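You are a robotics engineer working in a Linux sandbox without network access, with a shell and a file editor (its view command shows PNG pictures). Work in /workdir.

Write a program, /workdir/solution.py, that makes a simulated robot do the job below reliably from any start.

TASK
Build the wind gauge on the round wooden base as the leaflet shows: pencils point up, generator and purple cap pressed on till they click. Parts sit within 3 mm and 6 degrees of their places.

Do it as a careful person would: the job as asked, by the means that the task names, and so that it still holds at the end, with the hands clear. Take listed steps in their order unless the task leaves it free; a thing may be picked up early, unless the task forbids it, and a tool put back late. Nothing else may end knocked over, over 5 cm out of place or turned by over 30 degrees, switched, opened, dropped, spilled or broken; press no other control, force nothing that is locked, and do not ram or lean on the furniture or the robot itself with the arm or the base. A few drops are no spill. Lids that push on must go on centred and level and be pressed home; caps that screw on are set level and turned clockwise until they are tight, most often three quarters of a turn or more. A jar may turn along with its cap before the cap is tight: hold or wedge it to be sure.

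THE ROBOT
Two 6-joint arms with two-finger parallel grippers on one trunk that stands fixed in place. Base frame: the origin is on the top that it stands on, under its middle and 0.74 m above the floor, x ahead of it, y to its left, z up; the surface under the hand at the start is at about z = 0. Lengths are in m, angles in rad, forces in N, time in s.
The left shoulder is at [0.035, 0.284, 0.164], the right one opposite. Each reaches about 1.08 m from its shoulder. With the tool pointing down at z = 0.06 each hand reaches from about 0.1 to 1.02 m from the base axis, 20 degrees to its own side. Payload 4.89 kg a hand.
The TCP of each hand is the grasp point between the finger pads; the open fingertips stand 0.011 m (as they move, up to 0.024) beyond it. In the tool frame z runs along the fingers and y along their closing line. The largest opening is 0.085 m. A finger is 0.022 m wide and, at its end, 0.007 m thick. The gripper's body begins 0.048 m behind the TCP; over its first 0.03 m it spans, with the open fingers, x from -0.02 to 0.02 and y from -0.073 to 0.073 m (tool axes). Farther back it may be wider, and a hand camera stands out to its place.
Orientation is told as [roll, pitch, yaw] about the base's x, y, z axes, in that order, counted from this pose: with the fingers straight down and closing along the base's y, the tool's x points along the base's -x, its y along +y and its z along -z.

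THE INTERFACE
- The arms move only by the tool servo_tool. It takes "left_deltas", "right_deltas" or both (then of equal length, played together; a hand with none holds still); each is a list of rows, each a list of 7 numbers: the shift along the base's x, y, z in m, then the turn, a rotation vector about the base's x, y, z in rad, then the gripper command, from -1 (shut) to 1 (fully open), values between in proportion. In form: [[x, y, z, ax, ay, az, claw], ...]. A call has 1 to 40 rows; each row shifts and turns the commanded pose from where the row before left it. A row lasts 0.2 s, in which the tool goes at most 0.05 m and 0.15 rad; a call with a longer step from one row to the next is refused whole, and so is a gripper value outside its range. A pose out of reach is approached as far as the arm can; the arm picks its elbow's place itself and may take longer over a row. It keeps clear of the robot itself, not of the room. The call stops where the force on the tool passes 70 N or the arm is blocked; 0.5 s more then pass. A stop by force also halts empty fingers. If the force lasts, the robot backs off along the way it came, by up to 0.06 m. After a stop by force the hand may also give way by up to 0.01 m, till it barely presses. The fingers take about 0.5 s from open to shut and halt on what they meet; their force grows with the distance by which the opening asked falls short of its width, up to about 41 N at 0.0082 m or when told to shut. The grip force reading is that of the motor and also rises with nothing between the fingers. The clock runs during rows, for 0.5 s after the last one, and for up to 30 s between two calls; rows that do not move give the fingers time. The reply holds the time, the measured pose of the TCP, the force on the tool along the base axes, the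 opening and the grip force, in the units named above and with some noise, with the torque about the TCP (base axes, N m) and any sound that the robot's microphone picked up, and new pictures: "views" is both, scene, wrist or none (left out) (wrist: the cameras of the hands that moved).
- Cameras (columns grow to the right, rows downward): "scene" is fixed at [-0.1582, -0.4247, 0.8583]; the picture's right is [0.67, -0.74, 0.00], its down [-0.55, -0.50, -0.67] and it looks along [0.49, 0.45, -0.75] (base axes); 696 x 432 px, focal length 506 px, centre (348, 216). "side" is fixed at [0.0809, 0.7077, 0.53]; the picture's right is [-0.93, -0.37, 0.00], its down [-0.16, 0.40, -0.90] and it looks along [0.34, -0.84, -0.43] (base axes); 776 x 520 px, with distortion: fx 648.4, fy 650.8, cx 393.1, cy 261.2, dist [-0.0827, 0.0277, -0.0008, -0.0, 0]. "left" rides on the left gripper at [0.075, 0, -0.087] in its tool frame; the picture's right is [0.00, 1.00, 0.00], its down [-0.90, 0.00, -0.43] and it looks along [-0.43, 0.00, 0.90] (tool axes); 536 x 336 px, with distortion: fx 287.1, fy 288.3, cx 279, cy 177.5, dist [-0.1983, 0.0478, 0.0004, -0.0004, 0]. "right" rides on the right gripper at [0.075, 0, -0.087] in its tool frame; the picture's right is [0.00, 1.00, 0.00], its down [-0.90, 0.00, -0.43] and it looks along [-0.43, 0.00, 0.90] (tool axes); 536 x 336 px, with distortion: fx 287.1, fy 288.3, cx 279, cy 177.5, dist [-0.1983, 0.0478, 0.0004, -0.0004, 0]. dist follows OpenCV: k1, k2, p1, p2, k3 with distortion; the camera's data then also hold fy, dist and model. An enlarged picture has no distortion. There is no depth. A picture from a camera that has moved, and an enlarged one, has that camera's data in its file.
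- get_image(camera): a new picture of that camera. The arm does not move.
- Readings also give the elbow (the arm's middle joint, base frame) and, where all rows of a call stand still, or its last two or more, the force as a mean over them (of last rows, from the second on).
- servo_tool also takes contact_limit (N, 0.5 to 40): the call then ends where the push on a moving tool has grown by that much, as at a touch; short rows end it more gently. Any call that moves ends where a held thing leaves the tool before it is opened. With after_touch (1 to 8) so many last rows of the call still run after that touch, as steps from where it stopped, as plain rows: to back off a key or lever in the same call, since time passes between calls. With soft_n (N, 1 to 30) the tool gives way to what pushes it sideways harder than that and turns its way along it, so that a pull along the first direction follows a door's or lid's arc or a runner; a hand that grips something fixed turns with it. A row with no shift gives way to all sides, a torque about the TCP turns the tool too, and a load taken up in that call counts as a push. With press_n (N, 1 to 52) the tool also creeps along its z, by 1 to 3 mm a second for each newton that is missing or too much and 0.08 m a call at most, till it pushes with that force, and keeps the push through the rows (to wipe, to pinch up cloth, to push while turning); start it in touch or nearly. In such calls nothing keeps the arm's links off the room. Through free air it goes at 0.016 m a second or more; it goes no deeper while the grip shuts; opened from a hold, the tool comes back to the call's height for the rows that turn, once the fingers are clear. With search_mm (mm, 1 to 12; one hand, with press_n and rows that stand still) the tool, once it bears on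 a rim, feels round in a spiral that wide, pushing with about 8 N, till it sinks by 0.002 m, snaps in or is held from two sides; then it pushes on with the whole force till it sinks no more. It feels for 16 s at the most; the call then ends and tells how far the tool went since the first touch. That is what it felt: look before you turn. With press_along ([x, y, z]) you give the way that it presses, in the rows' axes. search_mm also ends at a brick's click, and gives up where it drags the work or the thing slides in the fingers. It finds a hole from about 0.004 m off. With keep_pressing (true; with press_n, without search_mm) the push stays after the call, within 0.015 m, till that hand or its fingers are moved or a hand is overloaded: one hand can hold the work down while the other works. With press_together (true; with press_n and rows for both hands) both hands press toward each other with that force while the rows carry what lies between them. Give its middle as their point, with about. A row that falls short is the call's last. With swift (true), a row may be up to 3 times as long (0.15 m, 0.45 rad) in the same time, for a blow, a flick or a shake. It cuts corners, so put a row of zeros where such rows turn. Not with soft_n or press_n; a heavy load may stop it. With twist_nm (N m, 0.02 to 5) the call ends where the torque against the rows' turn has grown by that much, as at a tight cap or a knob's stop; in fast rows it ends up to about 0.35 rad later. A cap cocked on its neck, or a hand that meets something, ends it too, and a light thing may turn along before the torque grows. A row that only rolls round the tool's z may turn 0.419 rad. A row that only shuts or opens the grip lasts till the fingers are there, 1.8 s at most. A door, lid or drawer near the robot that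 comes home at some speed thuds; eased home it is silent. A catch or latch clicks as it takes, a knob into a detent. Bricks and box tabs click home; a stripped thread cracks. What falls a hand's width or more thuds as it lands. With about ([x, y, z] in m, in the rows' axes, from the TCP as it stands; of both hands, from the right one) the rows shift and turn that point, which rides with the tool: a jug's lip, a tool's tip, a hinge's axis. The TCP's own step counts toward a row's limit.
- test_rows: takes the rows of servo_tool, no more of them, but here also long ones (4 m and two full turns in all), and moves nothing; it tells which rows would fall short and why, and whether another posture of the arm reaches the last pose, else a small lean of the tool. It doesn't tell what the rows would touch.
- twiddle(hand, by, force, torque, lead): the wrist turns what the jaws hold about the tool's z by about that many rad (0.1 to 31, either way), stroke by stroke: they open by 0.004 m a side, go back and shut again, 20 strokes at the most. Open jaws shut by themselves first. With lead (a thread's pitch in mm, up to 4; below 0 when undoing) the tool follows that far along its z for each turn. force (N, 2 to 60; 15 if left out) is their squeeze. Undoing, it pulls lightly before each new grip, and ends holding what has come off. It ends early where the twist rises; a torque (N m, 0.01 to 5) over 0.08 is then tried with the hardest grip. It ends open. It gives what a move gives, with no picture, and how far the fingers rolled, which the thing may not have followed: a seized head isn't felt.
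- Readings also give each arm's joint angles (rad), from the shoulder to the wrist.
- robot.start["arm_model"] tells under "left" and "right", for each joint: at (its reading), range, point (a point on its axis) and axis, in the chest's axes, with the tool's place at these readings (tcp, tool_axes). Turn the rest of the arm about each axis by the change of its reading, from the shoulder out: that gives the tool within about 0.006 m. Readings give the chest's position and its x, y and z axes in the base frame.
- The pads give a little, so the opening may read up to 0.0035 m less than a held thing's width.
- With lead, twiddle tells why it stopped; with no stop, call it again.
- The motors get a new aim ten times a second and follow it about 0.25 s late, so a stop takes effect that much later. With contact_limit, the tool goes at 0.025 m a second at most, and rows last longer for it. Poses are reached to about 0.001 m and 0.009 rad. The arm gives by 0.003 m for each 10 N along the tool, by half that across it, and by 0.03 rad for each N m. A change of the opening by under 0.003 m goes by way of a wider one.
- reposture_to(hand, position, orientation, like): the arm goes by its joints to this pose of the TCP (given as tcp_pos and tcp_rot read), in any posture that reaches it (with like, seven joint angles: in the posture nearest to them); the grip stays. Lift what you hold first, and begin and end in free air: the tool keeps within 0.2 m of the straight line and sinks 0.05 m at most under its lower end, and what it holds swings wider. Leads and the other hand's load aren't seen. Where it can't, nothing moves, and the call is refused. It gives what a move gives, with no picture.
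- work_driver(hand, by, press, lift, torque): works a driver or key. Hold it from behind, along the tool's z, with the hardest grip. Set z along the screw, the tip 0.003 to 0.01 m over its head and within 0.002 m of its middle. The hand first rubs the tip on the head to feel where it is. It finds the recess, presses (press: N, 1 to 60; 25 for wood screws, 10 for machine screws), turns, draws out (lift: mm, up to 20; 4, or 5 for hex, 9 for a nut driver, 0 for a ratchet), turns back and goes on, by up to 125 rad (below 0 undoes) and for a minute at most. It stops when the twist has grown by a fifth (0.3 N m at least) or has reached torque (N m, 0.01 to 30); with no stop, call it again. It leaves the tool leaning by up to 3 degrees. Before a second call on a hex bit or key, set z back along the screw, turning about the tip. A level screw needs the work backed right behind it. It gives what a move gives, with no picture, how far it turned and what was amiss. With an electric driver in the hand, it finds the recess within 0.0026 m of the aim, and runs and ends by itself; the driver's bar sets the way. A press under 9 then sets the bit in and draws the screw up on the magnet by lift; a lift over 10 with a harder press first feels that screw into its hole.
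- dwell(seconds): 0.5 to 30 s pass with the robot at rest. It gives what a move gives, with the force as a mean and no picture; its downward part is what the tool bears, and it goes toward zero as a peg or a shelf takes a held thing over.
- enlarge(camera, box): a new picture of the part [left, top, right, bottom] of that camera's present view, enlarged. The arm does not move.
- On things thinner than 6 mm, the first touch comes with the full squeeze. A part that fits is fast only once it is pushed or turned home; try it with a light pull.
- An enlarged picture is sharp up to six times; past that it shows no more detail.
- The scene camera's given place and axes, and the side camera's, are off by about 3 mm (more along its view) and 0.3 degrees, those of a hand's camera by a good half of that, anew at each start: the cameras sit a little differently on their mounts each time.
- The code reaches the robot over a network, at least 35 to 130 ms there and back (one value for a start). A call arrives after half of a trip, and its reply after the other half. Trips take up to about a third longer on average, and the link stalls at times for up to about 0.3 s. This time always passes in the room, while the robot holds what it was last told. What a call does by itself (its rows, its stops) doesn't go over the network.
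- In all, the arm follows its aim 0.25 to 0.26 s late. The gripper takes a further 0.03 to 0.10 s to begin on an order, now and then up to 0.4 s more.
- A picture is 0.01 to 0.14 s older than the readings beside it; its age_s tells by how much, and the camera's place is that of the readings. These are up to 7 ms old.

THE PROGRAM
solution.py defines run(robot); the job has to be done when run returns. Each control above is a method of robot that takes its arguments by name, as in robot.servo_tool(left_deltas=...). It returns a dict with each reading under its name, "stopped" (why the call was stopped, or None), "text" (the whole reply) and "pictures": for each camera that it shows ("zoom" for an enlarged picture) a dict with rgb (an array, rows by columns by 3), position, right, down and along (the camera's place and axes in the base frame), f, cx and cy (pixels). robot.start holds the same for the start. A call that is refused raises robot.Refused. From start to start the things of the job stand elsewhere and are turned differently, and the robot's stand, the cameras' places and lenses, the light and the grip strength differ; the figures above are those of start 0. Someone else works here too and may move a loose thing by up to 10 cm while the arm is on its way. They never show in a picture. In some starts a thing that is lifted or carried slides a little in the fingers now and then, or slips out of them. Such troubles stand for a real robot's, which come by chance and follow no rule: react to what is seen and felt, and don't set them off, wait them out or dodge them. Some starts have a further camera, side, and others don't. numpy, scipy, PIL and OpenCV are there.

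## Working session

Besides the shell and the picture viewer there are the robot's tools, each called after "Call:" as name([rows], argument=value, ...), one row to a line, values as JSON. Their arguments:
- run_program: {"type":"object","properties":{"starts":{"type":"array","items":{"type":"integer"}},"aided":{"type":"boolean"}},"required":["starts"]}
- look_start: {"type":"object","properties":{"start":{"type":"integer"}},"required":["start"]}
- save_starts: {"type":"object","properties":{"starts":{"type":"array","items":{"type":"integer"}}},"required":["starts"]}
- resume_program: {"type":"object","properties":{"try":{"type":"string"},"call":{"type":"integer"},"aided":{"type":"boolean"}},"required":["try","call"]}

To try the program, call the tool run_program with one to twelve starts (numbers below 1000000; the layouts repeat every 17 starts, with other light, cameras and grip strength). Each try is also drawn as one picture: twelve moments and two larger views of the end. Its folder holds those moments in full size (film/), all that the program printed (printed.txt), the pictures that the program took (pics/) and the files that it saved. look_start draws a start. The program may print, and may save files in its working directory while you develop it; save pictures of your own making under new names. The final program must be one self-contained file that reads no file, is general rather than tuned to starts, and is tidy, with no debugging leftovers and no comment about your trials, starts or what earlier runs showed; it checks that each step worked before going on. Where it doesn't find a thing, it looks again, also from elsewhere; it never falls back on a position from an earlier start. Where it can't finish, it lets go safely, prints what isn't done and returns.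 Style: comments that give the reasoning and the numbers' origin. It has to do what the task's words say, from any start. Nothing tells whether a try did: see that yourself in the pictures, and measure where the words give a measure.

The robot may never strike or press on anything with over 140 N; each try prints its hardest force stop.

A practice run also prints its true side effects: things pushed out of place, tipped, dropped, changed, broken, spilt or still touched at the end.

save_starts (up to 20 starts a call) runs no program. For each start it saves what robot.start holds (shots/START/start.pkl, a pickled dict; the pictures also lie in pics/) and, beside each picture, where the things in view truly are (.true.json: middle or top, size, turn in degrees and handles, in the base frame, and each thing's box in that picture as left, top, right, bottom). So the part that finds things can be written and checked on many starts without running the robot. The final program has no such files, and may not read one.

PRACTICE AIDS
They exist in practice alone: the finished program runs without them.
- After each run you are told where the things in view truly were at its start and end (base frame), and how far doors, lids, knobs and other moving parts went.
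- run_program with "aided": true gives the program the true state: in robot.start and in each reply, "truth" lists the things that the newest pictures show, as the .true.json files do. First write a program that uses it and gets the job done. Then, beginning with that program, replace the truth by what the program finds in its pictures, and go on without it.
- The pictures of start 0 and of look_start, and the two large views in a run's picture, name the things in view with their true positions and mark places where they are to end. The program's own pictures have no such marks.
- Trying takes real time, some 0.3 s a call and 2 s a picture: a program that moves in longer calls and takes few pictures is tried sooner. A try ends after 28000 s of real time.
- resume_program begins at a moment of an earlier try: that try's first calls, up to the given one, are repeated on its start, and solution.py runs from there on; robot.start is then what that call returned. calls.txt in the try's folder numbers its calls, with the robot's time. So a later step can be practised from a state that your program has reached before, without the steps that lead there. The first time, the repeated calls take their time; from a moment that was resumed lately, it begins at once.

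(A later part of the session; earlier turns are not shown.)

View /workdir/runs/032_start98/film.png

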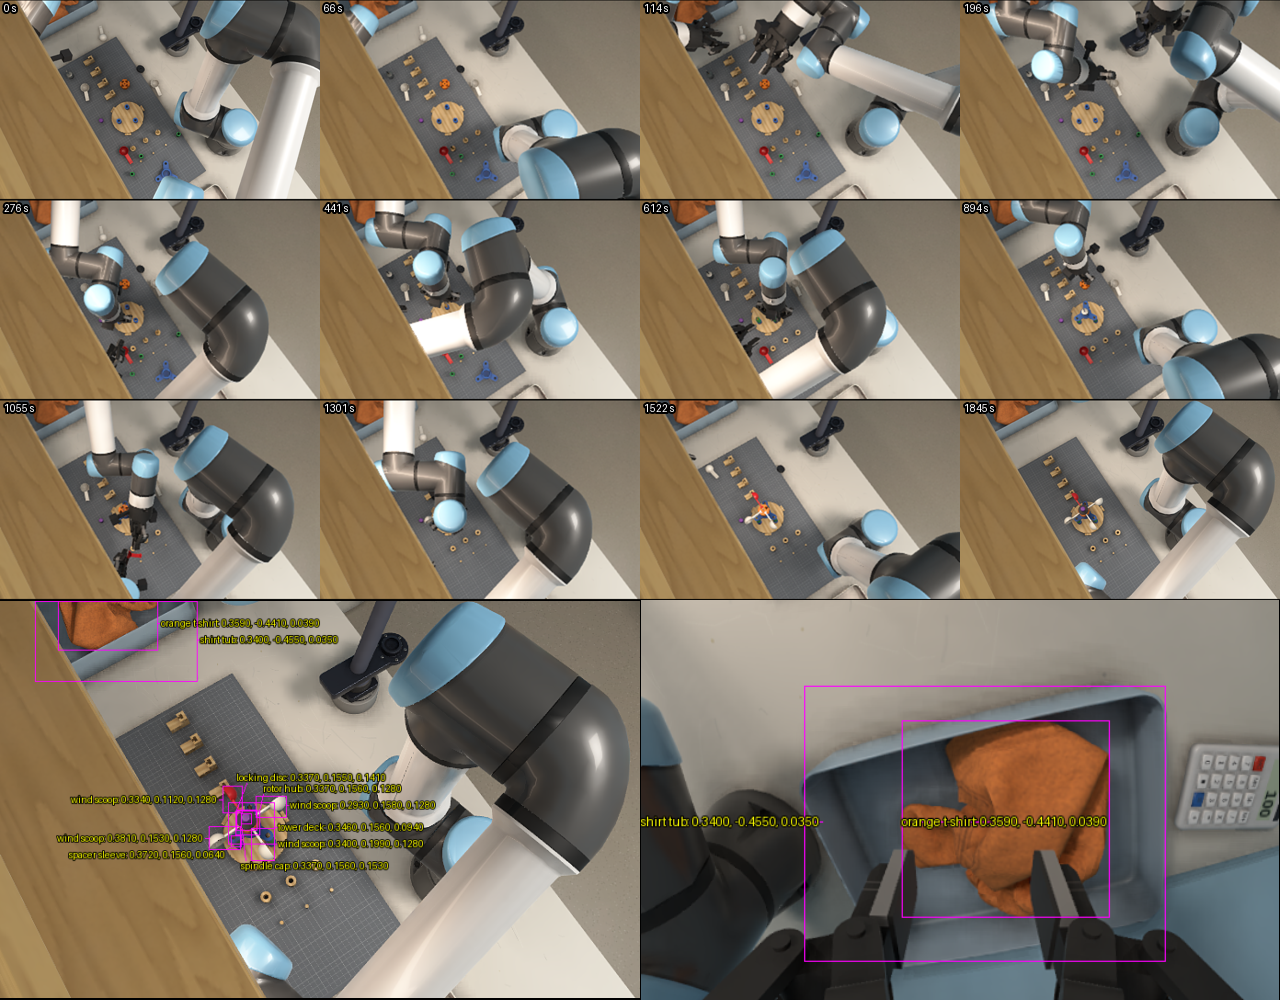

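```bash
cd /workdir && cat src/10_head.py src/30_parts.py src/48_room.py
```

```text
"""Build the wind gauge of the leaflet with two arms and their hand cameras.

Every part is modelled as a solid. The program finds the parts by matching the solids' edges
to enlarged pictures, plans each grip and path against a model of the room, measures how a
part sits in the fingers, lowers it into place under force control and then checks by eye
that it is where the leaflet wants it. A step that fails is tried again from a new look.

Lengths are in metres, except in the outlines of solids, which are in millimetres.
A pose is a 4 x 4 matrix.
"""
import itertools
from contextlib import suppress
from copy import copy
from dataclasses import dataclass, replace
from functools import cached_property, lru_cache

import cv2
import numpy as np
from scipy.sparse.csgraph import dijkstra
from scipy.spatial import ConvexHull
from scipy.spatial.transform import Rotation

MM = 0.001
DEG = np.pi / 180
X, Y, Z = np.eye(3)
HANDS = ("left", "right")


class Setback(Exception):
    """A step did not work out, but may be tried again."""


# --------------------------------------------------------------------------------------------
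# Poses

def frame(rotation=np.eye(3), origin=(0, 0, 0)):
    pose = np.eye(4)
    pose[:3, :3], pose[:3, 3] = rotation, origin
    return pose


def shift(x=0.0, y=0.0, z=0.0):
    return frame(origin=(x, y, z))


def turn(axis, angle=1.0):
    return frame(Rotation.from_rotvec(np.multiply(axis, angle)).as_matrix())


def inverse(pose):
    return frame(pose[:3, :3].T, -pose[:3, :3].T @ pose[:3, 3])


def carry(pose, points):
    return np.asarray(points) @ pose[:3, :3].T + pose[:3, 3]


def length(vectors):
    return np.sqrt(np.einsum("...i,...i", vectors, vectors))


def unit(vectors):
    vectors = np.asarray(vectors, float)
    return vectors / np.maximum(length(vectors), 1e-12)[..., None]


def angle_between(a, b):
    return np.arccos(np.clip(unit(a) @ unit(b), -1, 1))


def heading(vector):
    return np.arctan2(vector[1], vector[0])


def slanted(tilt, bearing):
    """The direction that leans from the vertical by a tilt, towards a bearing; both in degrees."""
    return turn(Z, bearing * DEG)[:3, :3] @ turn(Y, tilt * DEG)[:3, 2]


def swing(a, b):
    """The shortest turn that takes direction a to direction b."""
    axis = np.cross(a, b)
    if length(axis) < 1e-9:
        axis = np.cross(a, X if abs(unit(a)[0]) < 0.9 else Y)
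    return turn(unit(axis), angle_between(a, b))


def difference(start, end):
    """The shift and the rotation vector, both in the base's axes, from one pose to another."""
    twist = Rotation.from_matrix(end[:3, :3] @ start[:3, :3].T).as_rotvec()
    return np.r_[end[:3, 3] - start[:3, 3], twist]


def moved(pose, step):
    """The pose after a shift, or after a step as difference() gives it."""
    rotation = turn(step[3:])[:3, :3] @ pose[:3, :3] if len(step) == 6 else pose[:3, :3]
    return frame(rotation, pose[:3, 3] + step[:3])


def box_distance(offsets, half):
    """Signed distance to boxes of the given half sizes, from offsets to their middles."""
    beyond = np.abs(offsets) - half
    return length(np.maximum(beyond, 0)) + np.minimum(beyond.max(-1), 0)


def box_crossing(offsets, ways, half):
    """After how many of its ways a ray enters and leaves a box, from an offset to its middle."""
    ways = np.where(ways == 0, 1e-12, ways)
    middle, spread = -offsets / ways, half / np.abs(ways)
    return np.maximum((middle - spread).max(-1), 0), (middle + spread).min(-1)


# --------------------------------------------------------------------------------------------
# The kit. All sizes were measured in close-ups taken with the hand cameras. In its own frame a
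# part stands as it does in the finished gauge, with z up from its underside.

POSTS = repeated([(0, 36)], 3)  # where the three pencils stand
ROUND = 24                      # a round part counts as having this many like sides


class Pinch:
    """Two opposite faces or lines of a part that the pads can close on.

    The patch that both pads touch is given by its middle and its half sizes across and along
    the way down. The cost says how much worse than the best such a hold is.
    """

    def __init__(self, closing, down, width, middle, across, along, cost=0.0):
        self.pose = frame(np.c_[np.cross(closing, down), closing, down], np.multiply(middle, MM))
        self.width, self.cost = width * MM, cost
        self.spots = MM * np.array([(x, 0, z) for x in np.linspace(-across, across, int(across) + 2)
                                    for z in np.linspace(-along, along, int(4 * along) + 2)])


def side_pinch(width, z0, z1, bearing=90, across=0, cost=0.0):
    """A pinch across a part's axis, between two heights; the bearing is in degrees."""
    return Pinch(turn(Z, bearing * DEG)[:3, 0], -Z, width, (0, 0, (z0 + z1) / 2), across, (z1 - z0) / 2, cost)


class Kind:
    """A sort of thing: its colour, its shape, how often it repeats round z and how it is held."""

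    def __init__(self, name, colours, solids, sides=1, pinches=(), reversible=False):
        self.name, self.solids = name, solids
        self.colour, *self.trimmings = colours.split()
        self.sides, self.pinches, self.reversible = sides, pinches, reversible

    @cached_property
    def shape(self):
        return Shape(*self.solids)

    @cached_property
    def symmetries(self):
        """The turns that leave the thing as it is."""
        turns = [turn(Z, 2 * np.pi * i / self.sides) for i in range(self.sides)]
        over = shift(*self.shape.middle) @ turn(Y, np.pi) @ shift(*-self.shape.middle)
        return np.array(turns + [each @ over for each in turns if self.reversible])

    def aligned(self, pose, like):
        """Among the poses that look like the given one, the nearest to another."""
        poses = pose @ self.symmetries
        pose = poses[np.argmax(np.einsum("nij,ij->n", poses[:, :3, :3], like[:3, :3]))]
        if self.sides == ROUND:
            pose = frame((swing(like[:3, 2], pose[:3, 2]) @ like)[:3, :3], pose[:3, 3])
        return pose


def bevelled(half_width, bevel):
    """The section of a scoop's handle or tab: 14 high, with the lower corners cut."""
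    side = [(half_width - bevel, -7), (half_width, bevel - 7), (half_width, 7)]
    return side + [(-x, y) for x, y in side[::-1]]


T_SLOT = [(10, -2.35), (5.4, -2.35), (5.4, -5.4), (0, -5.4), (0, 5.4), (5.4, 5.4), (5.4, 2.35), (10, 2.35)]
ALONG_X = frame(np.c_[Y, Z, X])

BASE = Kind("base", "wood blue", [
    lathe([(0, 0), (62, 0), (62, 11.4), (61.4, 12), (0, 12)]),
    *(lathe([(4.1, 12), (9, 12), (9, 32), (5.3, 32), (4.1, 30.8)], shift(*post * MM)) for post in POSTS)], 3)
SOCKETS = Kind("sockets", "blue", BASE.solids[1:], 3)
# A pencil is 6.9 across its flats and 8 across its corners; it turns by itself to suit the pads.
PENCIL = Kind("pencil", "yellow wood", [
    lathe([(0, 0), (3.75, 0), (3.75, 72), (0.1, 88), (0, 88)])], ROUND, [side_pinch(7.4, 1, 71, across=2)])
SLEEVE = Kind("sleeve", "green", [
    lathe([(4.3, 1), (5.4, 0), (7.45, 0), (7.45, 40), (5.4, 40), (4.3, 39)])], ROUND,
    [side_pinch(15, 1, 39)], reversible=True)
DECK = Kind("deck", "blue", [
    prism(repeated(arc(10, 0, 180, POSTS[0], 12) + arc(20, 120, 180, step=12), 3), 0, 8,
          holes=[circle(4.5, post) for post in POSTS]),
    lathe([(12.3, 8), (16.3, 8), (16.3, 20), (13.3, 20), (12.3, 19)])], 3,
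    [side_pinch(32.6, 9, 19.5, bearing) for bearing in (0, 15, 30, 45)]
    + [Pinch(X, -Z, 20, (0, 28, 4), 8, 3.5, cost=1.5)])
GENERATOR = Kind("generator", "metal", [
    lathe([(0, 0), (11.7, 0), (11.7, 4), (11.9, 4), (11.9, 25.4), (11.3, 26), (5, 26), (5, 27.5), (2, 27.5),
           (2, 61.5), (1, 62.5), (0, 62.5)])], ROUND,
    [side_pinch(24, 1, 25), side_pinch(4, 36, 61, cost=2)])
HUB = Kind("hub", "orange", [
    prism(repeated([(18, -8.9), (18, 8.9)], 4), 0, 3, holes=[circle(2.25)]),
    prism(repeated([(18, -8.9), *np.add(T_SLOT, (8, 0)), (18, 8.9)], 4), 3, 17, holes=[circle(2.25)])], 4,
    [side_pinch(36, 3, 16.5, across=8), side_pinch(38, 3, 16.5, 45, across=6)])
# A scoop's x points out from the hub, from the back of its tab, and its y out of the bowl's mouth.
SCOOP = Kind("scoop", "white", [
    prism(bevelled(5, 1.2), 0, 4.8, ALONG_X), prism(bevelled(2, 1.2), 4.8, 37.5, ALONG_X),
    lathe(arc(17, -90, 0) + [(17, 0.5), (16, 0.5)] + arc(16, 0, -90),
          shift(53.5 * MM, 2 * MM) @ turn(X, -90 * DEG))], 1,
    [Pinch(Y, -Z, 4, (23, 0, 0.5), 11, 5.5), Pinch(Z, -Y, 14, (2.4, 0, 0), 2.2, 3.8),
     Pinch(Z, -Y, 14, (21, 0, 0), 12, 1, cost=0.5)]
    # The pads hold the bowl by its rim alone; from lower down it squirts out.
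    + [Pinch(turn(Y, angle * DEG)[:3, 2], -Y, 34, (53.5, 1.5, 0), 2, 1, cost=0.8) for angle in (-44, -22, 0, 22, 44)])
DISC = Kind("disc", "black", [
    lathe([(2.25, 1.1), (3.4, 0), (16.9, 0), (16.9, 8), (3.4, 8), (2.25, 6.9)])], ROUND,
    [side_pinch(34, 0.5, 7.5), Pinch(Z, -X, 8, (10, 0, 0), 8, 5, cost=1)], reversible=True)
CAP = Kind("cap", "purple", [
    lathe([(2.1, 1), (3.2, 0), (8, 0), *arc(2.5, 0, 90, (5.5, 12.5), 12), (0, 15), (0, 10), (2.1, 10)])], ROUND,
    [side_pinch(16, 3, 12.5)])
KIT = {"yellow": (PENCIL, 3), "green": (SLEEVE, 3), "blue": (DECK, 1), "metal": (GENERATOR, 1),
       "orange": (HUB, 1), "red": (SCOOP, 1), "white": (SCOOP, 3), "black": (DISC, 1), "purple": (CAP, 1)}

# The wooden fixtures on the mat, which the fingers have to keep clear of.
HOLDER = Kind("holder", "wood", [lathe([(5.2, 0), (10, 0), (10, 20), (5.2, 20)])], ROUND)
PEG = Kind("peg", "wood", [lathe([(0, 0), (3.3, 0), (3.3, 14.5), (0, 14.5)])], ROUND)
STAND = Kind("stand", "wood", [
    prism(rectangle(0, 42, -10, 10), 0, 14),
    prism([(0, -10), (16, -10), *np.add(T_SLOT, (6, 0)), (16, 10), (0, 10)], 14, 27)])
STOPS = Kind("stops", "wood", [prism(rectangle(-12, 12, -70, -63), 0, 7, turn(Z, angle * DEG))
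                               for angle in (0, 120, 240)], 3)


class Thing:
    """A part or a fixture, and where it is believed to be."""

    def __init__(self, kind, pose, colour=None, loose=False):
        self.kind, self.shape, self.pose = kind, kind.shape, pose
        self.colour, self.loose = colour or kind.colour, loose
        self.evidence = 0.0  # on which it was recognised

    @property
    def colours(self):
        return self.colour, *self.kind.trimmings

    @property
    def middle(self):
        return carry(self.pose, self.shape.middle)

    @property
    def radius(self):
        return length(self.shape.half)

    def box(self):
        return self.pose @ shift(*self.shape.middle), self.shape.half

    def corners(self, margin=0.0):
        signs = np.array(list(itertools.product((-1, 1), repeat=3)))
        return carry(self.pose, self.shape.middle + signs * (self.shape.half + margin))

    def points(self):
        return carry(self.pose, self.shape.points)

    def normals(self):
        return self.shape.normals @ self.pose[:3, :3].T


# --------------------------------------------------------------------------------------------
# The room

MAT_TOP = 0.012


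def block(x0, x1, y0, y1, z0, z1):
    """A box along the axes, as the pose of its middle and its half sizes."""
    return (shift((x0 + x1) / 2, (y0 + y1) / 2, (z0 + z1) / 2),
            np.array([x1 - x0, y1 - y0, z1 - z0]) / 2)


# The robot's camera mast, in the base frame; measured in the fixed cameras' pictures.
MAST = [block(-0.08, 0.08, -0.045, 0.045, 0, 0.12), block(-0.22, -0.08, -0.08, 0.08, 0.74, 0.92),
        (shift(-0.08, 0, 0.44) @ turn(Y, -13 * DEG), np.array([0.025, 0.025, 0.36]))]

# The mat and the furniture, from the foot of the tower; measured likewise.
MAT = block(-0.14, 0.15, -0.333, 0.327, 0, MAT_TOP)
FURNITURE = [block(0.055, 0.5, -1, 1, 0.645, 0.9),          # shelf with its lamp
             block(0.07, 0.5, -0.76, -0.69, 0.59, 0.7),     # its brackets
             block(0.07, 0.5, 0.69, 0.74, 0.59, 0.7),
             block(0.4, 0.6, -1, 1, -1, 1),                 # back wall
             block(-1, 1, -1, -0.745, -1, 1),               # side wall
             block(-0.145, 0.205, -0.74, -0.465, 0, 0.09),  # bin
             block(-0.155, 0.07, 0.347, 0.74, 0, 0.03),     # tray
             block(-0.13, 0.05, 0.42, 0.72, 0, 0.06),       # the cloths in it
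             block(0.17, 0.4, 0.45, 0.74, 0, 0.08),         # goggles
             block(0.2, 0.4, -0.74, -0.55, 0, 0.025)]       # calculator

# The leaflet is an A3 sheet that leans back by 30 degrees, here from the bench under its lower
# edge. From the sheet's middle, the box that holds it and its prop, with 3 to 4 mm to spare.
SHEET = shift(z=0.006) @ turn(Y, 30 * DEG) @ shift(z=0.1485), np.array([0, 0.21, 0.1485])
LEAFLET = shift(0.08), SHEET[1] + (0.083, 0.004, 0.004)

# Until they have been measured: where the leaflet may stand, and where parts may be.
ANY_LEAFLET = shift(0.15) @ SHEET[0] @ LEAFLET[0], LEAFLET[1] + (0, 0.13, 0.01)
ANY_PARTS = [block(-0.15, 0.2, -0.37, 0.37, 0, 0.076), block(-0.075, 0.055, 0.105, 0.125, 0, 0.1)]


class Boxes:
    """Obstacles as boxes."""

    def __init__(self, boxes):
        self.unplace = np.array([inverse(pose) for pose, _ in boxes])
        self.halves = np.array([half for _, half in boxes])

    def offsets(self, points):
        """The points as seen from each box."""
        return (np.reshape(points, (-1, 3)) @ self.unplace[:, :3, :3].reshape(-1, 3).T
                ).reshape(*np.shape(points)[:-1], len(self.halves), 3) + self.unplace[:, :3, 3]

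    def distance(self, points):
        return box_distance(self.offsets(points), self.halves).min(-1)

    def free_share(self, starts, ends):
        """What share of each straight way lies before the first box."""
        offsets = self.offsets(starts)
        enter, leave = box_crossing(offsets, self.offsets(ends) - offsets, self.halves)
        return np.where(enter < leave, enter, 1).min(-1, initial=1)


class World:
    """What is known of the bench."""

    def __init__(self):
        self.things = []
        self.foot = None     # of the tower, on the bench
        self.leaflet = ANY_LEAFLET
        self.unseen = ANY_PARTS
        self.last_seen = {}  # for each colour, where a part of it went missing
        self.open_seat = None  # the part that is due, as it will sit

    def furnish(self, base):
        """Enter the tower's base and the fixtures, which are fixed on the mat round it."""
        self.foot = base.pose[:3, 3] * (1, 1, 0)
        places = [(kind, x, y) for kind, y in ((HOLDER, 0.115), (PEG, 0.17)) for x in (-0.065, -0.01, 0.045)]
        places += [(STAND, -0.008, -0.112 - 0.058 * i) for i in range(4)]
        self.things = [base, Thing(STOPS, base.pose)] + [
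            Thing(kind, shift(*self.foot) @ shift(x, y, MAT_TOP)) for kind, x, y in places]
        # Until a look shows otherwise, each holder counts as having its pencil.
        self.things += [Thing(PENCIL, thing.pose, loose=True) for thing in self.things if thing.kind is HOLDER]

    def loose(self, colour=None):
        return [thing for thing in self.things if thing.loose and colour in (None, thing.colour)]

    def forget(self, part):
        self.things = [thing for thing in self.things if thing is not part]
        self.last_seen[part.colour] = part.middle

    def shortage(self, colour):
        """How many of the kit's parts of a colour are not accounted for."""
        return KIT[colour][1] - sum(thing.colour == colour for thing in self.things)

    def near(self, spot, radius, without=()):
        return [thing for thing in self.things
                if thing not in without and length(thing.middle - spot) < radius + thing.radius]

    def mat(self):
        return shift(*self.foot) @ MAT[0], MAT[1]

    def furniture(self):
        return MAST + [(shift(*self.foot) @ pose, half) for pose, half in (*FURNITURE, self.leaflet)]

    def boxes(self, without=()):
        return (self.furniture() + [(shift(*self.foot) @ pose, half) for pose, half in self.unseen]
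                + [thing.box() for thing in self.things if thing not in without])

    def work_area(self):
        """Spots all over the mat and the free bench round it."""
        spots = self.foot + np.mgrid[-0.24:0.21:0.03, -0.375:0.39:0.03, :1].reshape(3, -1).T
        spots[:, 2] = self.heights(spots)
        return spots[spots[:, 2] <= MAT_TOP + MM]

    def free_spots(self):
        """The spots on the mat that have room round them."""
        spots = self.work_area()
        return spots[(Boxes(self.boxes()).distance(spots + 0.01 * Z) > 0.025) & (self.off_mat(spots) < -0.04)]

    def heights(self, spots):
        """The height of the bench, or of the mat or the low furniture on it, under the spots."""
        ground = np.reshape(spots, (-1, 3)) * (1, 1, 0)
        boxes = Boxes([*self.furniture(), (self.mat()[0], MAT[1] + (2 * MM, 2 * MM, 0))])
        return 0.4 * (1 - boxes.free_share(ground + 0.4 * Z, ground))

    def floor(self, spots):
        """The height of the mat or the bench alone under the spots."""
        return MAT_TOP * (self.off_mat(spots) < 0)

    def ground(self, eye, spot):
        """Where the line of sight through a spot meets the floor, or else the tower."""
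        points = np.linspace(eye, eye + (spot - eye) * (self.floor(spot) - eye[2]) / (spot - eye)[2], 300)
        hits = np.arange(300) == 299
        for thing in self.things:
            if not thing.loose and length((thing.pose[:3, 3] - self.foot)[:2]) < 0.05:
                hits |= thing.shape.holds(carry(inverse(thing.pose), points))
        return points[np.argmax(hits)]

    def off_mat(self, spots):
        return box_distance((spots - self.foot - MAT[0][:3, 3])[..., :2], MAT[1][:2])

    def meeting_spots(self):
        """Places where a part may change hands: low over the mat, so that a slip does no harm."""
        spots = self.foot + np.array([(x, y, 0.13) for x in (-0.06, 0.0, 0.06)
                                      for y in (-0.26, -0.2, -0.14, 0.14, 0.2, 0.26)])
        return spots[np.argsort(np.abs(spots[:, 1]))[:12]]

    def points_near(self, spot, without=()):
        """Points on all that a hand at the spot might touch; they lie closest under the fingers."""
        ground = np.concatenate([
            np.mgrid[-reach:reach:step, -reach:reach:step, :1].reshape(3, -1).T
            for reach, step in ((0.05, 1.5 * MM), (0.2, 6 * MM))]) + spot
        ground[:, 2] = self.heights(ground)
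        points = np.concatenate([ground] + [thing.points() for thing in self.near(spot, 0.2, without)])
        # Hands come from above, so the highest points matter most: keep one for each cell.
        points = points[np.argsort(-points[:, 2])]
        cells = np.round(points / (1.5 * MM, 1.5 * MM, 4 * MM)).astype(int) @ (1 << 40, 1 << 20, 1)
        return points[np.unique(cells, return_index=True)[1]]
```

```bash
cd /workdir && cat src/55_grips.py
```

```text
# --------------------------------------------------------------------------------------------
# Planning grips

TIP_GAP = 1.2 * MM  # left ahead of the fingertips; the arms stop within half of that
# How wide the fingers open on each side, what they keep from other things sideways, and its cost.
ALLOWANCES = ((4 * MM, 3 * MM, 0.0), (2 * MM, 1.2 * MM, 1.5))
STANDOFFS = np.array([0.04, 0.06, 0.09, 0.13])


@lru_cache(None)
def swept_boxes(shut, open_):
    """The lower and upper corners of boxes that hold the hand at two openings and between."""
    middles, halves = np.moveaxis([gripper_boxes(shut), gripper_boxes(open_)], 1, 0)
    return (middles - halves).min(0), (middles + halves).max(0)


def room_ahead(points, shut, open_, margin):
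    """How far along its z a tool can come before it meets one of the points, given in its axes."""
    low, high = swept_boxes(shut, open_)
    x, y = points[:, 0], np.abs(points[:, 1])
    near = (x > low[:, 0].min() - margin) & (x < high[:, 0].max() + margin) & (y < high[:, 1].max() + margin)
    x, y, z = x[near], y[near], points[near, 2]
    return min(z.min(initial=1.0, where=(x > x0) & (x < x1) & (y > y0) & (y < y1)) - z1
               for (x0, y0, _), (x1, y1, z1) in zip(low - margin, high + (margin, margin, 0))) - TIP_GAP


class Grip:
    """A line along which a hand comes at a pinch. Its depth is the TCP's place on that line."""

    def __init__(self, kind, pinch, axes, offset):
        self.kind, self.pinch, self.width = kind, pinch, pinch.width
        self.axes, self.line = axes, axes @ shift(offset)
        spots = carry(inverse(self.line) @ pinch.pose, pinch.spots)
        self.spots = spots[np.abs(spots[:, 0]) < 10.5 * MM, ::2] - (0, tip_reach(self.width))
        # At least 8 mm of the pad lies on the part, to allow for a slide; over 25 gains nothing.
        first, last = self.spots[:, 1].min(initial=1), self.spots[:, 1].max(initial=-1)
        self.ideal = np.clip(last + 0.5 * MM, first + 8 * MM, first + 25 * MM)
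        self.least_cost = self.cost(self.ideal)

    def cost(self, depth):
        """Grows as the pads' hold gets shorter, shallower or less central."""
        held = self.spots[self.spots[:, 1] < depth]
        if len(held) < 2:
            return np.inf
        extent = length(np.ptp(held, axis=0))
        bite = min(depth - held[:, 1].min(), 11 * MM - np.abs(held[:, 0]).min() - MM)  # from the pad's tip or side
        if extent < 3 * MM or bite < 2.5 * MM:
            return np.inf
        return (self.pinch.cost + (6 * MM / extent) ** 2 + (3.5 * MM / bite) ** 2
                + (held[:, 0].mean() / (10 * MM)) ** 2)

    @cached_property
    def deepest(self):
        """The best depth that the part itself leaves room for."""
        points = carry(inverse(self.line), self.kind.shape.points)
        return min(self.ideal, room_ahead(points, self.width + 3 * MM, self.width + 8 * MM, 1 * MM))


@lru_cache(None)
def grips_of(kind):
    """The grips on a part, in steps of 15 degrees round each pinch and of 4 mm across it."""
    grips = []
    for pinch, tilt, side in itertools.product(kind.pinches, np.arange(-165, 181, 15) * DEG, (0, np.pi)):
        mirrored = kind.sides % 2 == 0 and abs(pinch.pose[2, 1]) < 0.5 and not pinch.pose[:2, 3].any()
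        if tilt >= 0 or not mirrored:  # else half a turn of the part gives the same grip
            axes = pinch.pose @ turn(Y, tilt) @ turn(Z, side)
            grips += [Grip(kind, pinch, axes, offset) for offset in np.arange(-8, 9) * 4 * MM]
    return [grip for grip in grips if grip.least_cost < 6]


@dataclass
class Hold:
    """A hand on a part at a site: the part's pose, turned to suit the grip, and the way in."""
    hand: str
    grip: Grip
    part: np.ndarray
    depth: float
    gap: float
    standoff: float
    cost: float

    @property
    def in_part(self):
        return self.grip.line @ shift(z=self.depth)

    @property
    def tool(self):
        return self.part @ self.in_part

    @property
    def opening(self):
        return self.grip.width + 2 * self.gap


class Site:
    """A part's pose among its surroundings; tells how a hand can get at it there."""

    def __init__(self, rig, part, pose, lean_cost):
        self.rig, self.lean_cost = rig, lean_cost
        if part.kind.sides == ROUND and abs(pose[2, 2]) < 0.99:  # one pinch of a lying part is level
            pose = pose @ turn(Z, heading(pose[2, :2]))
        self.poses = pose @ part.kind.symmetries
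        self.points = rig.world.points_near(carry(pose, part.shape.middle), [part])
        self.obstacles = rig.obstacles([part])
        self.known = {}

    def leans(self, grip):
        """For each of the part's like poses, what the tool's lean from the vertical costs."""
        angles = np.arccos(np.clip(-self.poses[:, 2, :3] @ grip.axes[:3, 2], -1, 1))
        return np.where(angles < 92 * DEG, self.lean_cost * (angles / (45 * DEG)) ** 2, np.inf)

    def reaches(self, hand, grip):
        """The like poses at which the arm can take the grip, as (cost, pose, standoff), best first."""
        key = hand, id(grip.axes)
            leans = self.leans(grip)
            poses, leans = self.poses[np.isfinite(leans)], leans[np.isfinite(leans)]
            tools = poses @ grip.line @ shift(z=grip.ideal)
            ways = np.array([[tool @ shift(z=-back) for back in (0, *STANDOFFS)] for tool in tools])
            found = zip(leans, poses, *self.rig.standoffs(hand, ways, self.obstacles))
            self.known[key] = sorted(((lean + cost, pose, STANDOFFS[index]) for lean, pose, index, cost in found
                                      if np.isfinite(cost)), key=lambda reach: reach[0])

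    def holds(self, hand, grip):
        """The holds with that grip, each as deep as the surroundings allow."""
        key = hand, grip
            self.known[key], best = [], np.inf
            for cost, pose, standoff in self.reaches(hand, grip):
                if cost + grip.cost(grip.deepest) >= best:
                    break
                points = carry(inverse(pose @ grip.line), self.points)
                for gap, margin, extra in ALLOWANCES:
                    depth = min(grip.deepest, room_ahead(points, grip.width, grip.width + 2 * gap, margin))
                    if cost + extra + grip.cost(depth) < best:
                        best = cost + extra + grip.cost(depth)
                        self.known[key].append(Hold(hand, grip, pose, depth, gap, standoff, cost + extra))


def best_holds(kind, sites, hand, count, limit=np.inf):
    """The cheapest ways for a hand to have a part in one grip at all the sites.

    Each is its cost and a hold for each site.
    """
    found, bounds = [], []
    for grip in grips_of(kind):
        bounds.append((grip.least_cost + sum(site.leans(grip).min() for site in sites), grip))
    for bound, grip in sorted(bounds, key=lambda entry: entry[0]):
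        if bound >= (found[count - 1][0] if len(found) >= count else limit):
            break
        if all(site.reaches(hand, grip) for site in sites) and np.isfinite(grip.cost(grip.deepest)):
            choices = []
            for holds in itertools.product(*(site.holds(hand, grip) for site in sites)):
                depth = min(hold.depth for hold in holds)
                choices.append((grip.cost(depth) + sum(hold.cost for hold in holds),
                                [replace(hold, depth=depth) for hold in holds]))
            found += [choice for choice in sorted(choices, key=lambda choice: choice[0])[:1] if choice[0] < limit]
            found.sort(key=lambda choice: choice[0])
    return found[:count]


def passes(coming, staying):
    """Whether one hand can come to its hold on a part, or leave it, while the other has its own."""
    points = carry(inverse(coming.in_part) @ staying.in_part, gripper_points(staying.grip.width))
    return room_ahead(points, coming.grip.width, coming.opening, 4 * MM) > 3 * MM


def meeting(rig, part, giver, taker):
    """Where in the air two holds can be had at once, as (cost, giver, taker), or None."""
    towards = giver.in_part[:3, 2] + taker.in_part[:3, 2] + 0.01 * Z
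    hanging = swing(towards, -Z) @ shift(*-(giver.in_part[:3, 3] + taker.in_part[:3, 3]) / 2)
    poses = np.array([shift(*spot) @ turn(Z, yaw) @ hanging
                      for spot in rig.world.meeting_spots() for yaw in np.arange(18) * 20 * DEG])
    obstacles, costs, reaches = rig.obstacles([part]), np.zeros(len(poses)), []
    for hold in giver, taker:
        ways = poses[:, None] @ hold.in_part @ np.array([shift(z=-back) for back in (0, 0.1)])
        postures = rig.arms[hold.hand].joints(ways).reshape(len(poses), 2, 6)
        costs += rig.strain(hold.hand, postures[:, 0]) + 0 * postures[:, 1, 0]
        reaches.append(postures)
    for index in np.argsort(costs)[:np.isfinite(costs).sum()][:12]:
        gives, takes = (postures[index] for postures in reaches)
        gaps = [rig.clearance(giver.hand, gives, obstacles, takes[1]),
                rig.clearance(taker.hand, takes, obstacles, gives[1])]
        if np.concatenate(gaps).min() > 2 * rig.LEAST:
            return costs[index], *(replace(hold, part=poses[index], standoff=0.1) for hold in (giver, taker))
    return None


def plan_grips(rig, part, seat):
    """The holds that take a part to its seat: two of one hand, or two of each hand in turn."""
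    here, there = Site(rig, part, part.pose, 0.5), Site(rig, part, seat, 2.0)
    plans = [plan for hand in HANDS for plan in best_holds(part.kind, [here, there], hand, 1, 12)]
    handover_cost = 4.0
    limit = min([cost for cost, _ in plans], default=np.inf) - handover_cost
    pairs = []
    for hand in HANDS if limit > 0 else ():
        takes = best_holds(part.kind, [there], other(hand), 40, limit)
        gives = best_holds(part.kind, [here], hand, 120, limit) if takes else []
        pairs += [(first + second, give, take) for first, (give,) in gives for second, (take,) in takes]
    tries = 0
    for cost, give, take in sorted(pairs, key=lambda pair: pair[0]):
        if tries > 60 or cost + handover_cost > min([cost for cost, _ in plans], default=np.inf):
            break
        if passes(take, give) and passes(give, take):
            tries += 1
            found = meeting(rig, part, give, take)
            if found:
                plans.append((cost + handover_cost + found[0], [give, *found[1:], take]))
    return min(plans, key=lambda plan: plan[0], default=(np.inf, None))


def landing(part, held, opening):
    """How a held part is best laid down: a cost, and the tool's pose when it lies at the origin.

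    It should come down low and level, so as not to topple, and as upright as may be.
    """
    middle = carry(held, part.shape.middle)
    points = np.r_[part.shape.hull @ held[:3, :3].T + middle, gripper_points(opening)]
    leans = np.arange(-54, 55, 3) * DEG
    tools = np.array([frame(TOOL_DOWN) @ turn(Y, lean) @ shift(*-middle) for lean in leans])
    heights = -np.min(tools[:, 2, :3] @ points.T + tools[:, 2, 3:], 1)
    poses = tools @ held
    costs = 200 * heights + 8 * np.abs(slant(poses)) + leans ** 2
    if not part.kind.reversible:
        costs += 8 * np.maximum(-poses[:, 2, 2], 0)
    best = np.argmin(costs)
    return costs[best], shift(z=heights[best]) @ tools[best]


def plan_stopover(rig, part):
    """A good hold in which a part can be taken up to be laid down in the open, or None."""
    here = Site(rig, part, part.pose, 0.5)
    holds = [(cost + landing(part, inverse(hold.in_part), hold.grip.width)[0], hold)
             for hand in HANDS for cost, (hold,) in best_holds(part.kind, [here], hand, 200, 5)]
    return min(holds, key=lambda entry: entry[0], default=(0, None))[1]


# The shortest push takes a part clear of what it leans on, the longest out from before the leaflet.
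PUSHES = 0.04, 0.06, 0.16, 0.24


def plan_push(rig, part, distance):
    """How shut fingers can push a part so far into the open: the hand, its first and last pose; or None."""
    world, points, obstacles = rig.world, part.points()[::3], rig.obstacles([part])
    around = world.points_near(part.middle, [part])

    def dislike(way):
        passed = points + np.linspace(0, 1, round(distance / 0.008) + 1)[1:, None, None] * way
        blocked = passed[..., 2] < world.floor(passed) - MM
        for thing in world.near(part.middle + way / 2, distance / 2 + part.radius, [part]):
            blocked |= thing.shape.holds(carry(inverse(thing.pose), passed))
        # The mat's edge is in the way too: of fingers on the bench, and of a part that would tip over it.
        room = np.minimum(obstacles.distance(passed[-1]), np.abs(world.off_mat(passed[-1])))
        # Hands have little room beside the tower, and no part should stray far from the mat.
        astray = (10 * max(0.3 - length(part.middle + way - world.foot), 0)
                  + 200 * max(world.off_mat(part.middle + way) - 0.06, 0))
        return 6 * blocked.mean(1).sum() - 200 * np.minimum(room, 0.03).mean() + astray

    options = []
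    for way in sorted((distance * slanted(90, bearing) for bearing in range(0, 360, 15)), key=dislike)[:12]:
        ahead, least = unit(way), dislike(way)
        along, across = (points - part.middle) @ ahead, (points - part.middle) @ np.cross(Z, ahead)
        for aside, roll in itertools.product(np.arange(-3, 4) * 4 * MM, np.arange(8) * 45 * DEG):
            # Shut, the fingers span 22 by 28 mm, and 14 mm at their very tips.
            behind = along[np.abs(across - aside) < 0.017].min(initial=0) - 0.017
            start = (shift(*part.middle) @ turn(Z, heading(way)) @ shift(behind, aside)
                     @ frame(TOOL_DOWN) @ turn(Z, roll))
            start = start @ shift(z=min(room_ahead(carry(inverse(start), around - gone * ahead), 0, 0, 2 * MM)
                                        for gone in np.arange(0, distance + 0.04, 0.015)))
            bites = np.where(np.abs(across - aside) < 6 * MM, points[:, 2] - start[2, 3] + tip_reach(0), 0)
            for hand in HANDS if bites.max() > 3 * MM else ():
                end = moved(start, way + ahead * (along[bites > 2 * MM].min() - behind - 0.009))
                ways = np.array([[each @ shift(z=-back) for back in (0, *STANDOFFS)] for each in (start, end)])
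                cost = least + 4 * MM / bites.max() + abs(aside) / 0.01 + rig.standoffs(hand, ways, obstacles)[1].mean()
                options += [(cost, hand, start, end)] if cost < 12 else []
    return min(options, key=lambda option: option[0])[1:] if options else None
```

```bash
cd /workdir && f(){ n=$(grep -n "SETBACK.*$2" runs/032_start$1/log.txt | head -1 | cut -d: -f1); echo "=== $1 $2 line $n"; sed -n "$((n-$3)),$((n+$4))p" runs/032_start$1/log.txt | cut -c1-215; }; f 94 caught 16 3; f 96 "does not show" 22 8
```

```text
=== 94 caught line 170
     right w7 lean0 az-112 tip[ 0.  0. 46.] gap4 so0.04 c0.3+0.2
     right w7 lean0 az-120 tip[ 0.  0. 46.] gap4 so0.04 c0.2+0.2
 > pick
   #145 t321.4 l 14r d[136.17 175.53  39.09] c0.04 {} -> [527.5 536.3 200.1] F[0.53, 0.46, 0.17] op43.9 
   #146 t324.2 r 11r d[-45.16 114.8  -31.58] c0.04 {} -> [324.8 320.4 123. ] F[0.05, 0.26, -0.39] op44.4 
   fit148_79_pencil moved[-0.07  0.12  0.01  0.07  0.   -0.  ] at[324.75 319.81  11.77] tilt0.1 sc[0.85 0.79 0.86]
 > close_on
   #149 t327.8 r 5r d[  0.16  -0.7  -10.66] c-0.64 {'soft_n': 30, 'contact_limit': 5} -> [325.4 319.5 112.2] F[0.2, -0.3, -0.7] op15.1 
   #150 t330.1 r 9r d[ -0.57   0.23 -29.96] c-0.64 {'soft_n': 30, 'contact_limit': 5} -> [323.8 319.6  83. ] F[-0.8, -0.4, 0.2] op15.1 
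   #151 t331.1 r 2r d[ 1.03  0.13 -0.  ] c-0.64 {'press_n': 1} -> [325.3 319.5  83.8] F[-0.2, 0.3, -0.6] op15.1 
   #152 t332.5 r 3r d[0. 0. 0.] c-0.91 {} -> [325.2 320.4  84.3] F[-0.12, 1.5, 0.28] op7.6 
   #153 t333.4 r 4r d[ 0.  0. 12.] c-0.91 {'soft_n': 30, 'contact_limit': 5} -> [325.5 320.7  86.2] F[0.3, 1.1, 2.6] op7.4 stopped in row 2 (right hand): the force on the tool changed by as much as was asked; the co
      TEXT ["stopped in row 2 (right hand): the force on the tool changed by as much as was asked; the commanded pose now lies on the row's line, as far along as the tool got"] ['stopped in row 2 (right hand)']
 > let_go
   #154 t334.8 r 3r d[0. 0. 0.] c-0.64 {} -> [325.6 320.3  84.1] F[0.3, 0.02, 0.6] op15.1 
   #155 t336.8 r 7r d[ 0.09  0.22 60.  ] c-0.64 {'soft_n': 30} -> [325.4 320.4 144.3] F[-0.3, 1.0, -0.1] op15.1 
  SETBACK the pencil is caught
 > scan
 > scan
 > inspect
=== 96 does not show line 553
   #499 t1057.0 l 5r d[ 0.  0. 35.] c-0.60 {'soft_n': 30} -> [170.5  77.9  93.1] F[-0.7, 0.4, -0.9] op34.0 
 > bring
   #500 t1065.6 l 39r d[136.65  72.66 111.49] c-0.60 {} -> [307.5 150.4 205.2] F[0.58, 0.02, -0.7] op34.0 
   #501 t1068.2 l 10r d[ -0.4   -0.01 -42.61] c-0.60 {'soft_n': 30, 'contact_limit': 5} -> [307.7 150.2 162.8] F[0.0, 0.2, -0.3] op34.0 
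 > take_aim
   #504 t1074.5 r 20r d[-223.81  321.2    65.19] c0.04 {} -> [249.2 148.6 267.7] F[0.22, 0.3, -0.05] op44.3 
   fit507_139_scoop moved[ 0.36 -0.97  0.12 -0.28  0.5   0.47] at[286.13 197.04 157.73] tilt0.9 sc[0.75 0.85]
   fit507_140_hub moved[-0.08  0.01  0.03  0.37 -0.05  0.07] at[285.19 206.35 119.15] tilt0.1 sc[ nan 0.84]
 > insert
   #508 t1079.7 l 4r d[ -1.43   0.65 -10.69] c-0.60 {'soft_n': 30, 'contact_limit': 5} -> [306.3 150.9 152.2] F[-0.1, 0.1, 0.3] op34.0 
   #509 t1081.5 l 6r d[-0.   0.  -0.6] c-0.60 {'press_n': 4} -> [306.5 151.  146.7] F[-0.3, 0.7, 0.3] op34.0 
   #510 t1083.5 l 6r d[-0.   0.  -0.6] c-0.60 {'press_n': 4} -> [306.6 150.9 141.2] F[-0.4, 0.2, -0.7] op34.0 
   #511 t1085.2 l 6r d[-0.   0.  -0.6] c-0.60 {'press_n': 4} -> [306.7 150.9 135.7] F[0.2, 0.3, 0.1] op34.0 
   #512 t1087.0 l 6r d[-0.   0.  -0.6] c-0.60 {'press_n': 4} -> [306.8 150.9 134.1] F[0.1, -0.2, 3.8] op34.0 
   #513 t1088.8 l 6r d[-0.   0.  -0.6] c-0.60 {'press_n': 4} -> [306.8 150.8 133.9] F[0.2, -0.7, 3.9] op34.0 
   fit517_141_scoop moved[ 0.12  0.27  0.3   0.32 -0.16 -0.14] at[285.82 198.07 129.59] tilt0.9 sc[0.71 0.91]
 > let_go
   #518 t1093.8 l 3r d[0. 0. 0.] c-0.11 {} -> [306.5 150.8 133. ] F[-0.05, -0.29, 0.59] op38.2 
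   #519 t1095.8 l 7r d[41.88 30.54 30.23] c-0.11 {'soft_n': 30} -> [348.  181.8 162.6] F[0.3, -0.9, -0.3] op38.2 
 > check
   fit522_142_hub moved[ 0.04  0.55  0.14  1.34 -0.03 -0.05] at[285.23 206.89 119.28] tilt1.5 sc[ nan 0.83]
   fit522_143_scoop moved[-0.73 -0.07  1.62  4.96 -1.69  0.22] at[285.1  198.   131.21] tilt6.1 sc[0.72 0.85]
  SETBACK the scoop does not show in its place
 > scan
 > scan
 > inspect
   #523 t1101.8 r 15r d[  8.55  17.01 -57.55] c0.04 {} -> [257.7 166.2 209.8] F[-0.15, 0.15, 0.18] op44.3 
   rec525_144_red at[281.5  163.38 125.47] tilt8 ev147 like[0.92] err1.7 t1.5
   #527 t1109.0 l 16r d[ 50.46 104.2   20.41] c0.04 {} -> [398.5 285.7 184.2] F[0.68, 0.34, -0.05] op44.4 
   #528 t1113.8 r 21r d[ 21.85 -25.2   -1.78] c0.04 {} -> [278.8 140.8 208.7] F[-0.14, -0.07, 0.1] op44.3 
   rec530_145_red at[280.9  163.14 125.98] tilt6 ev301 like[0.83 0.85] err1.0 t7.8
```

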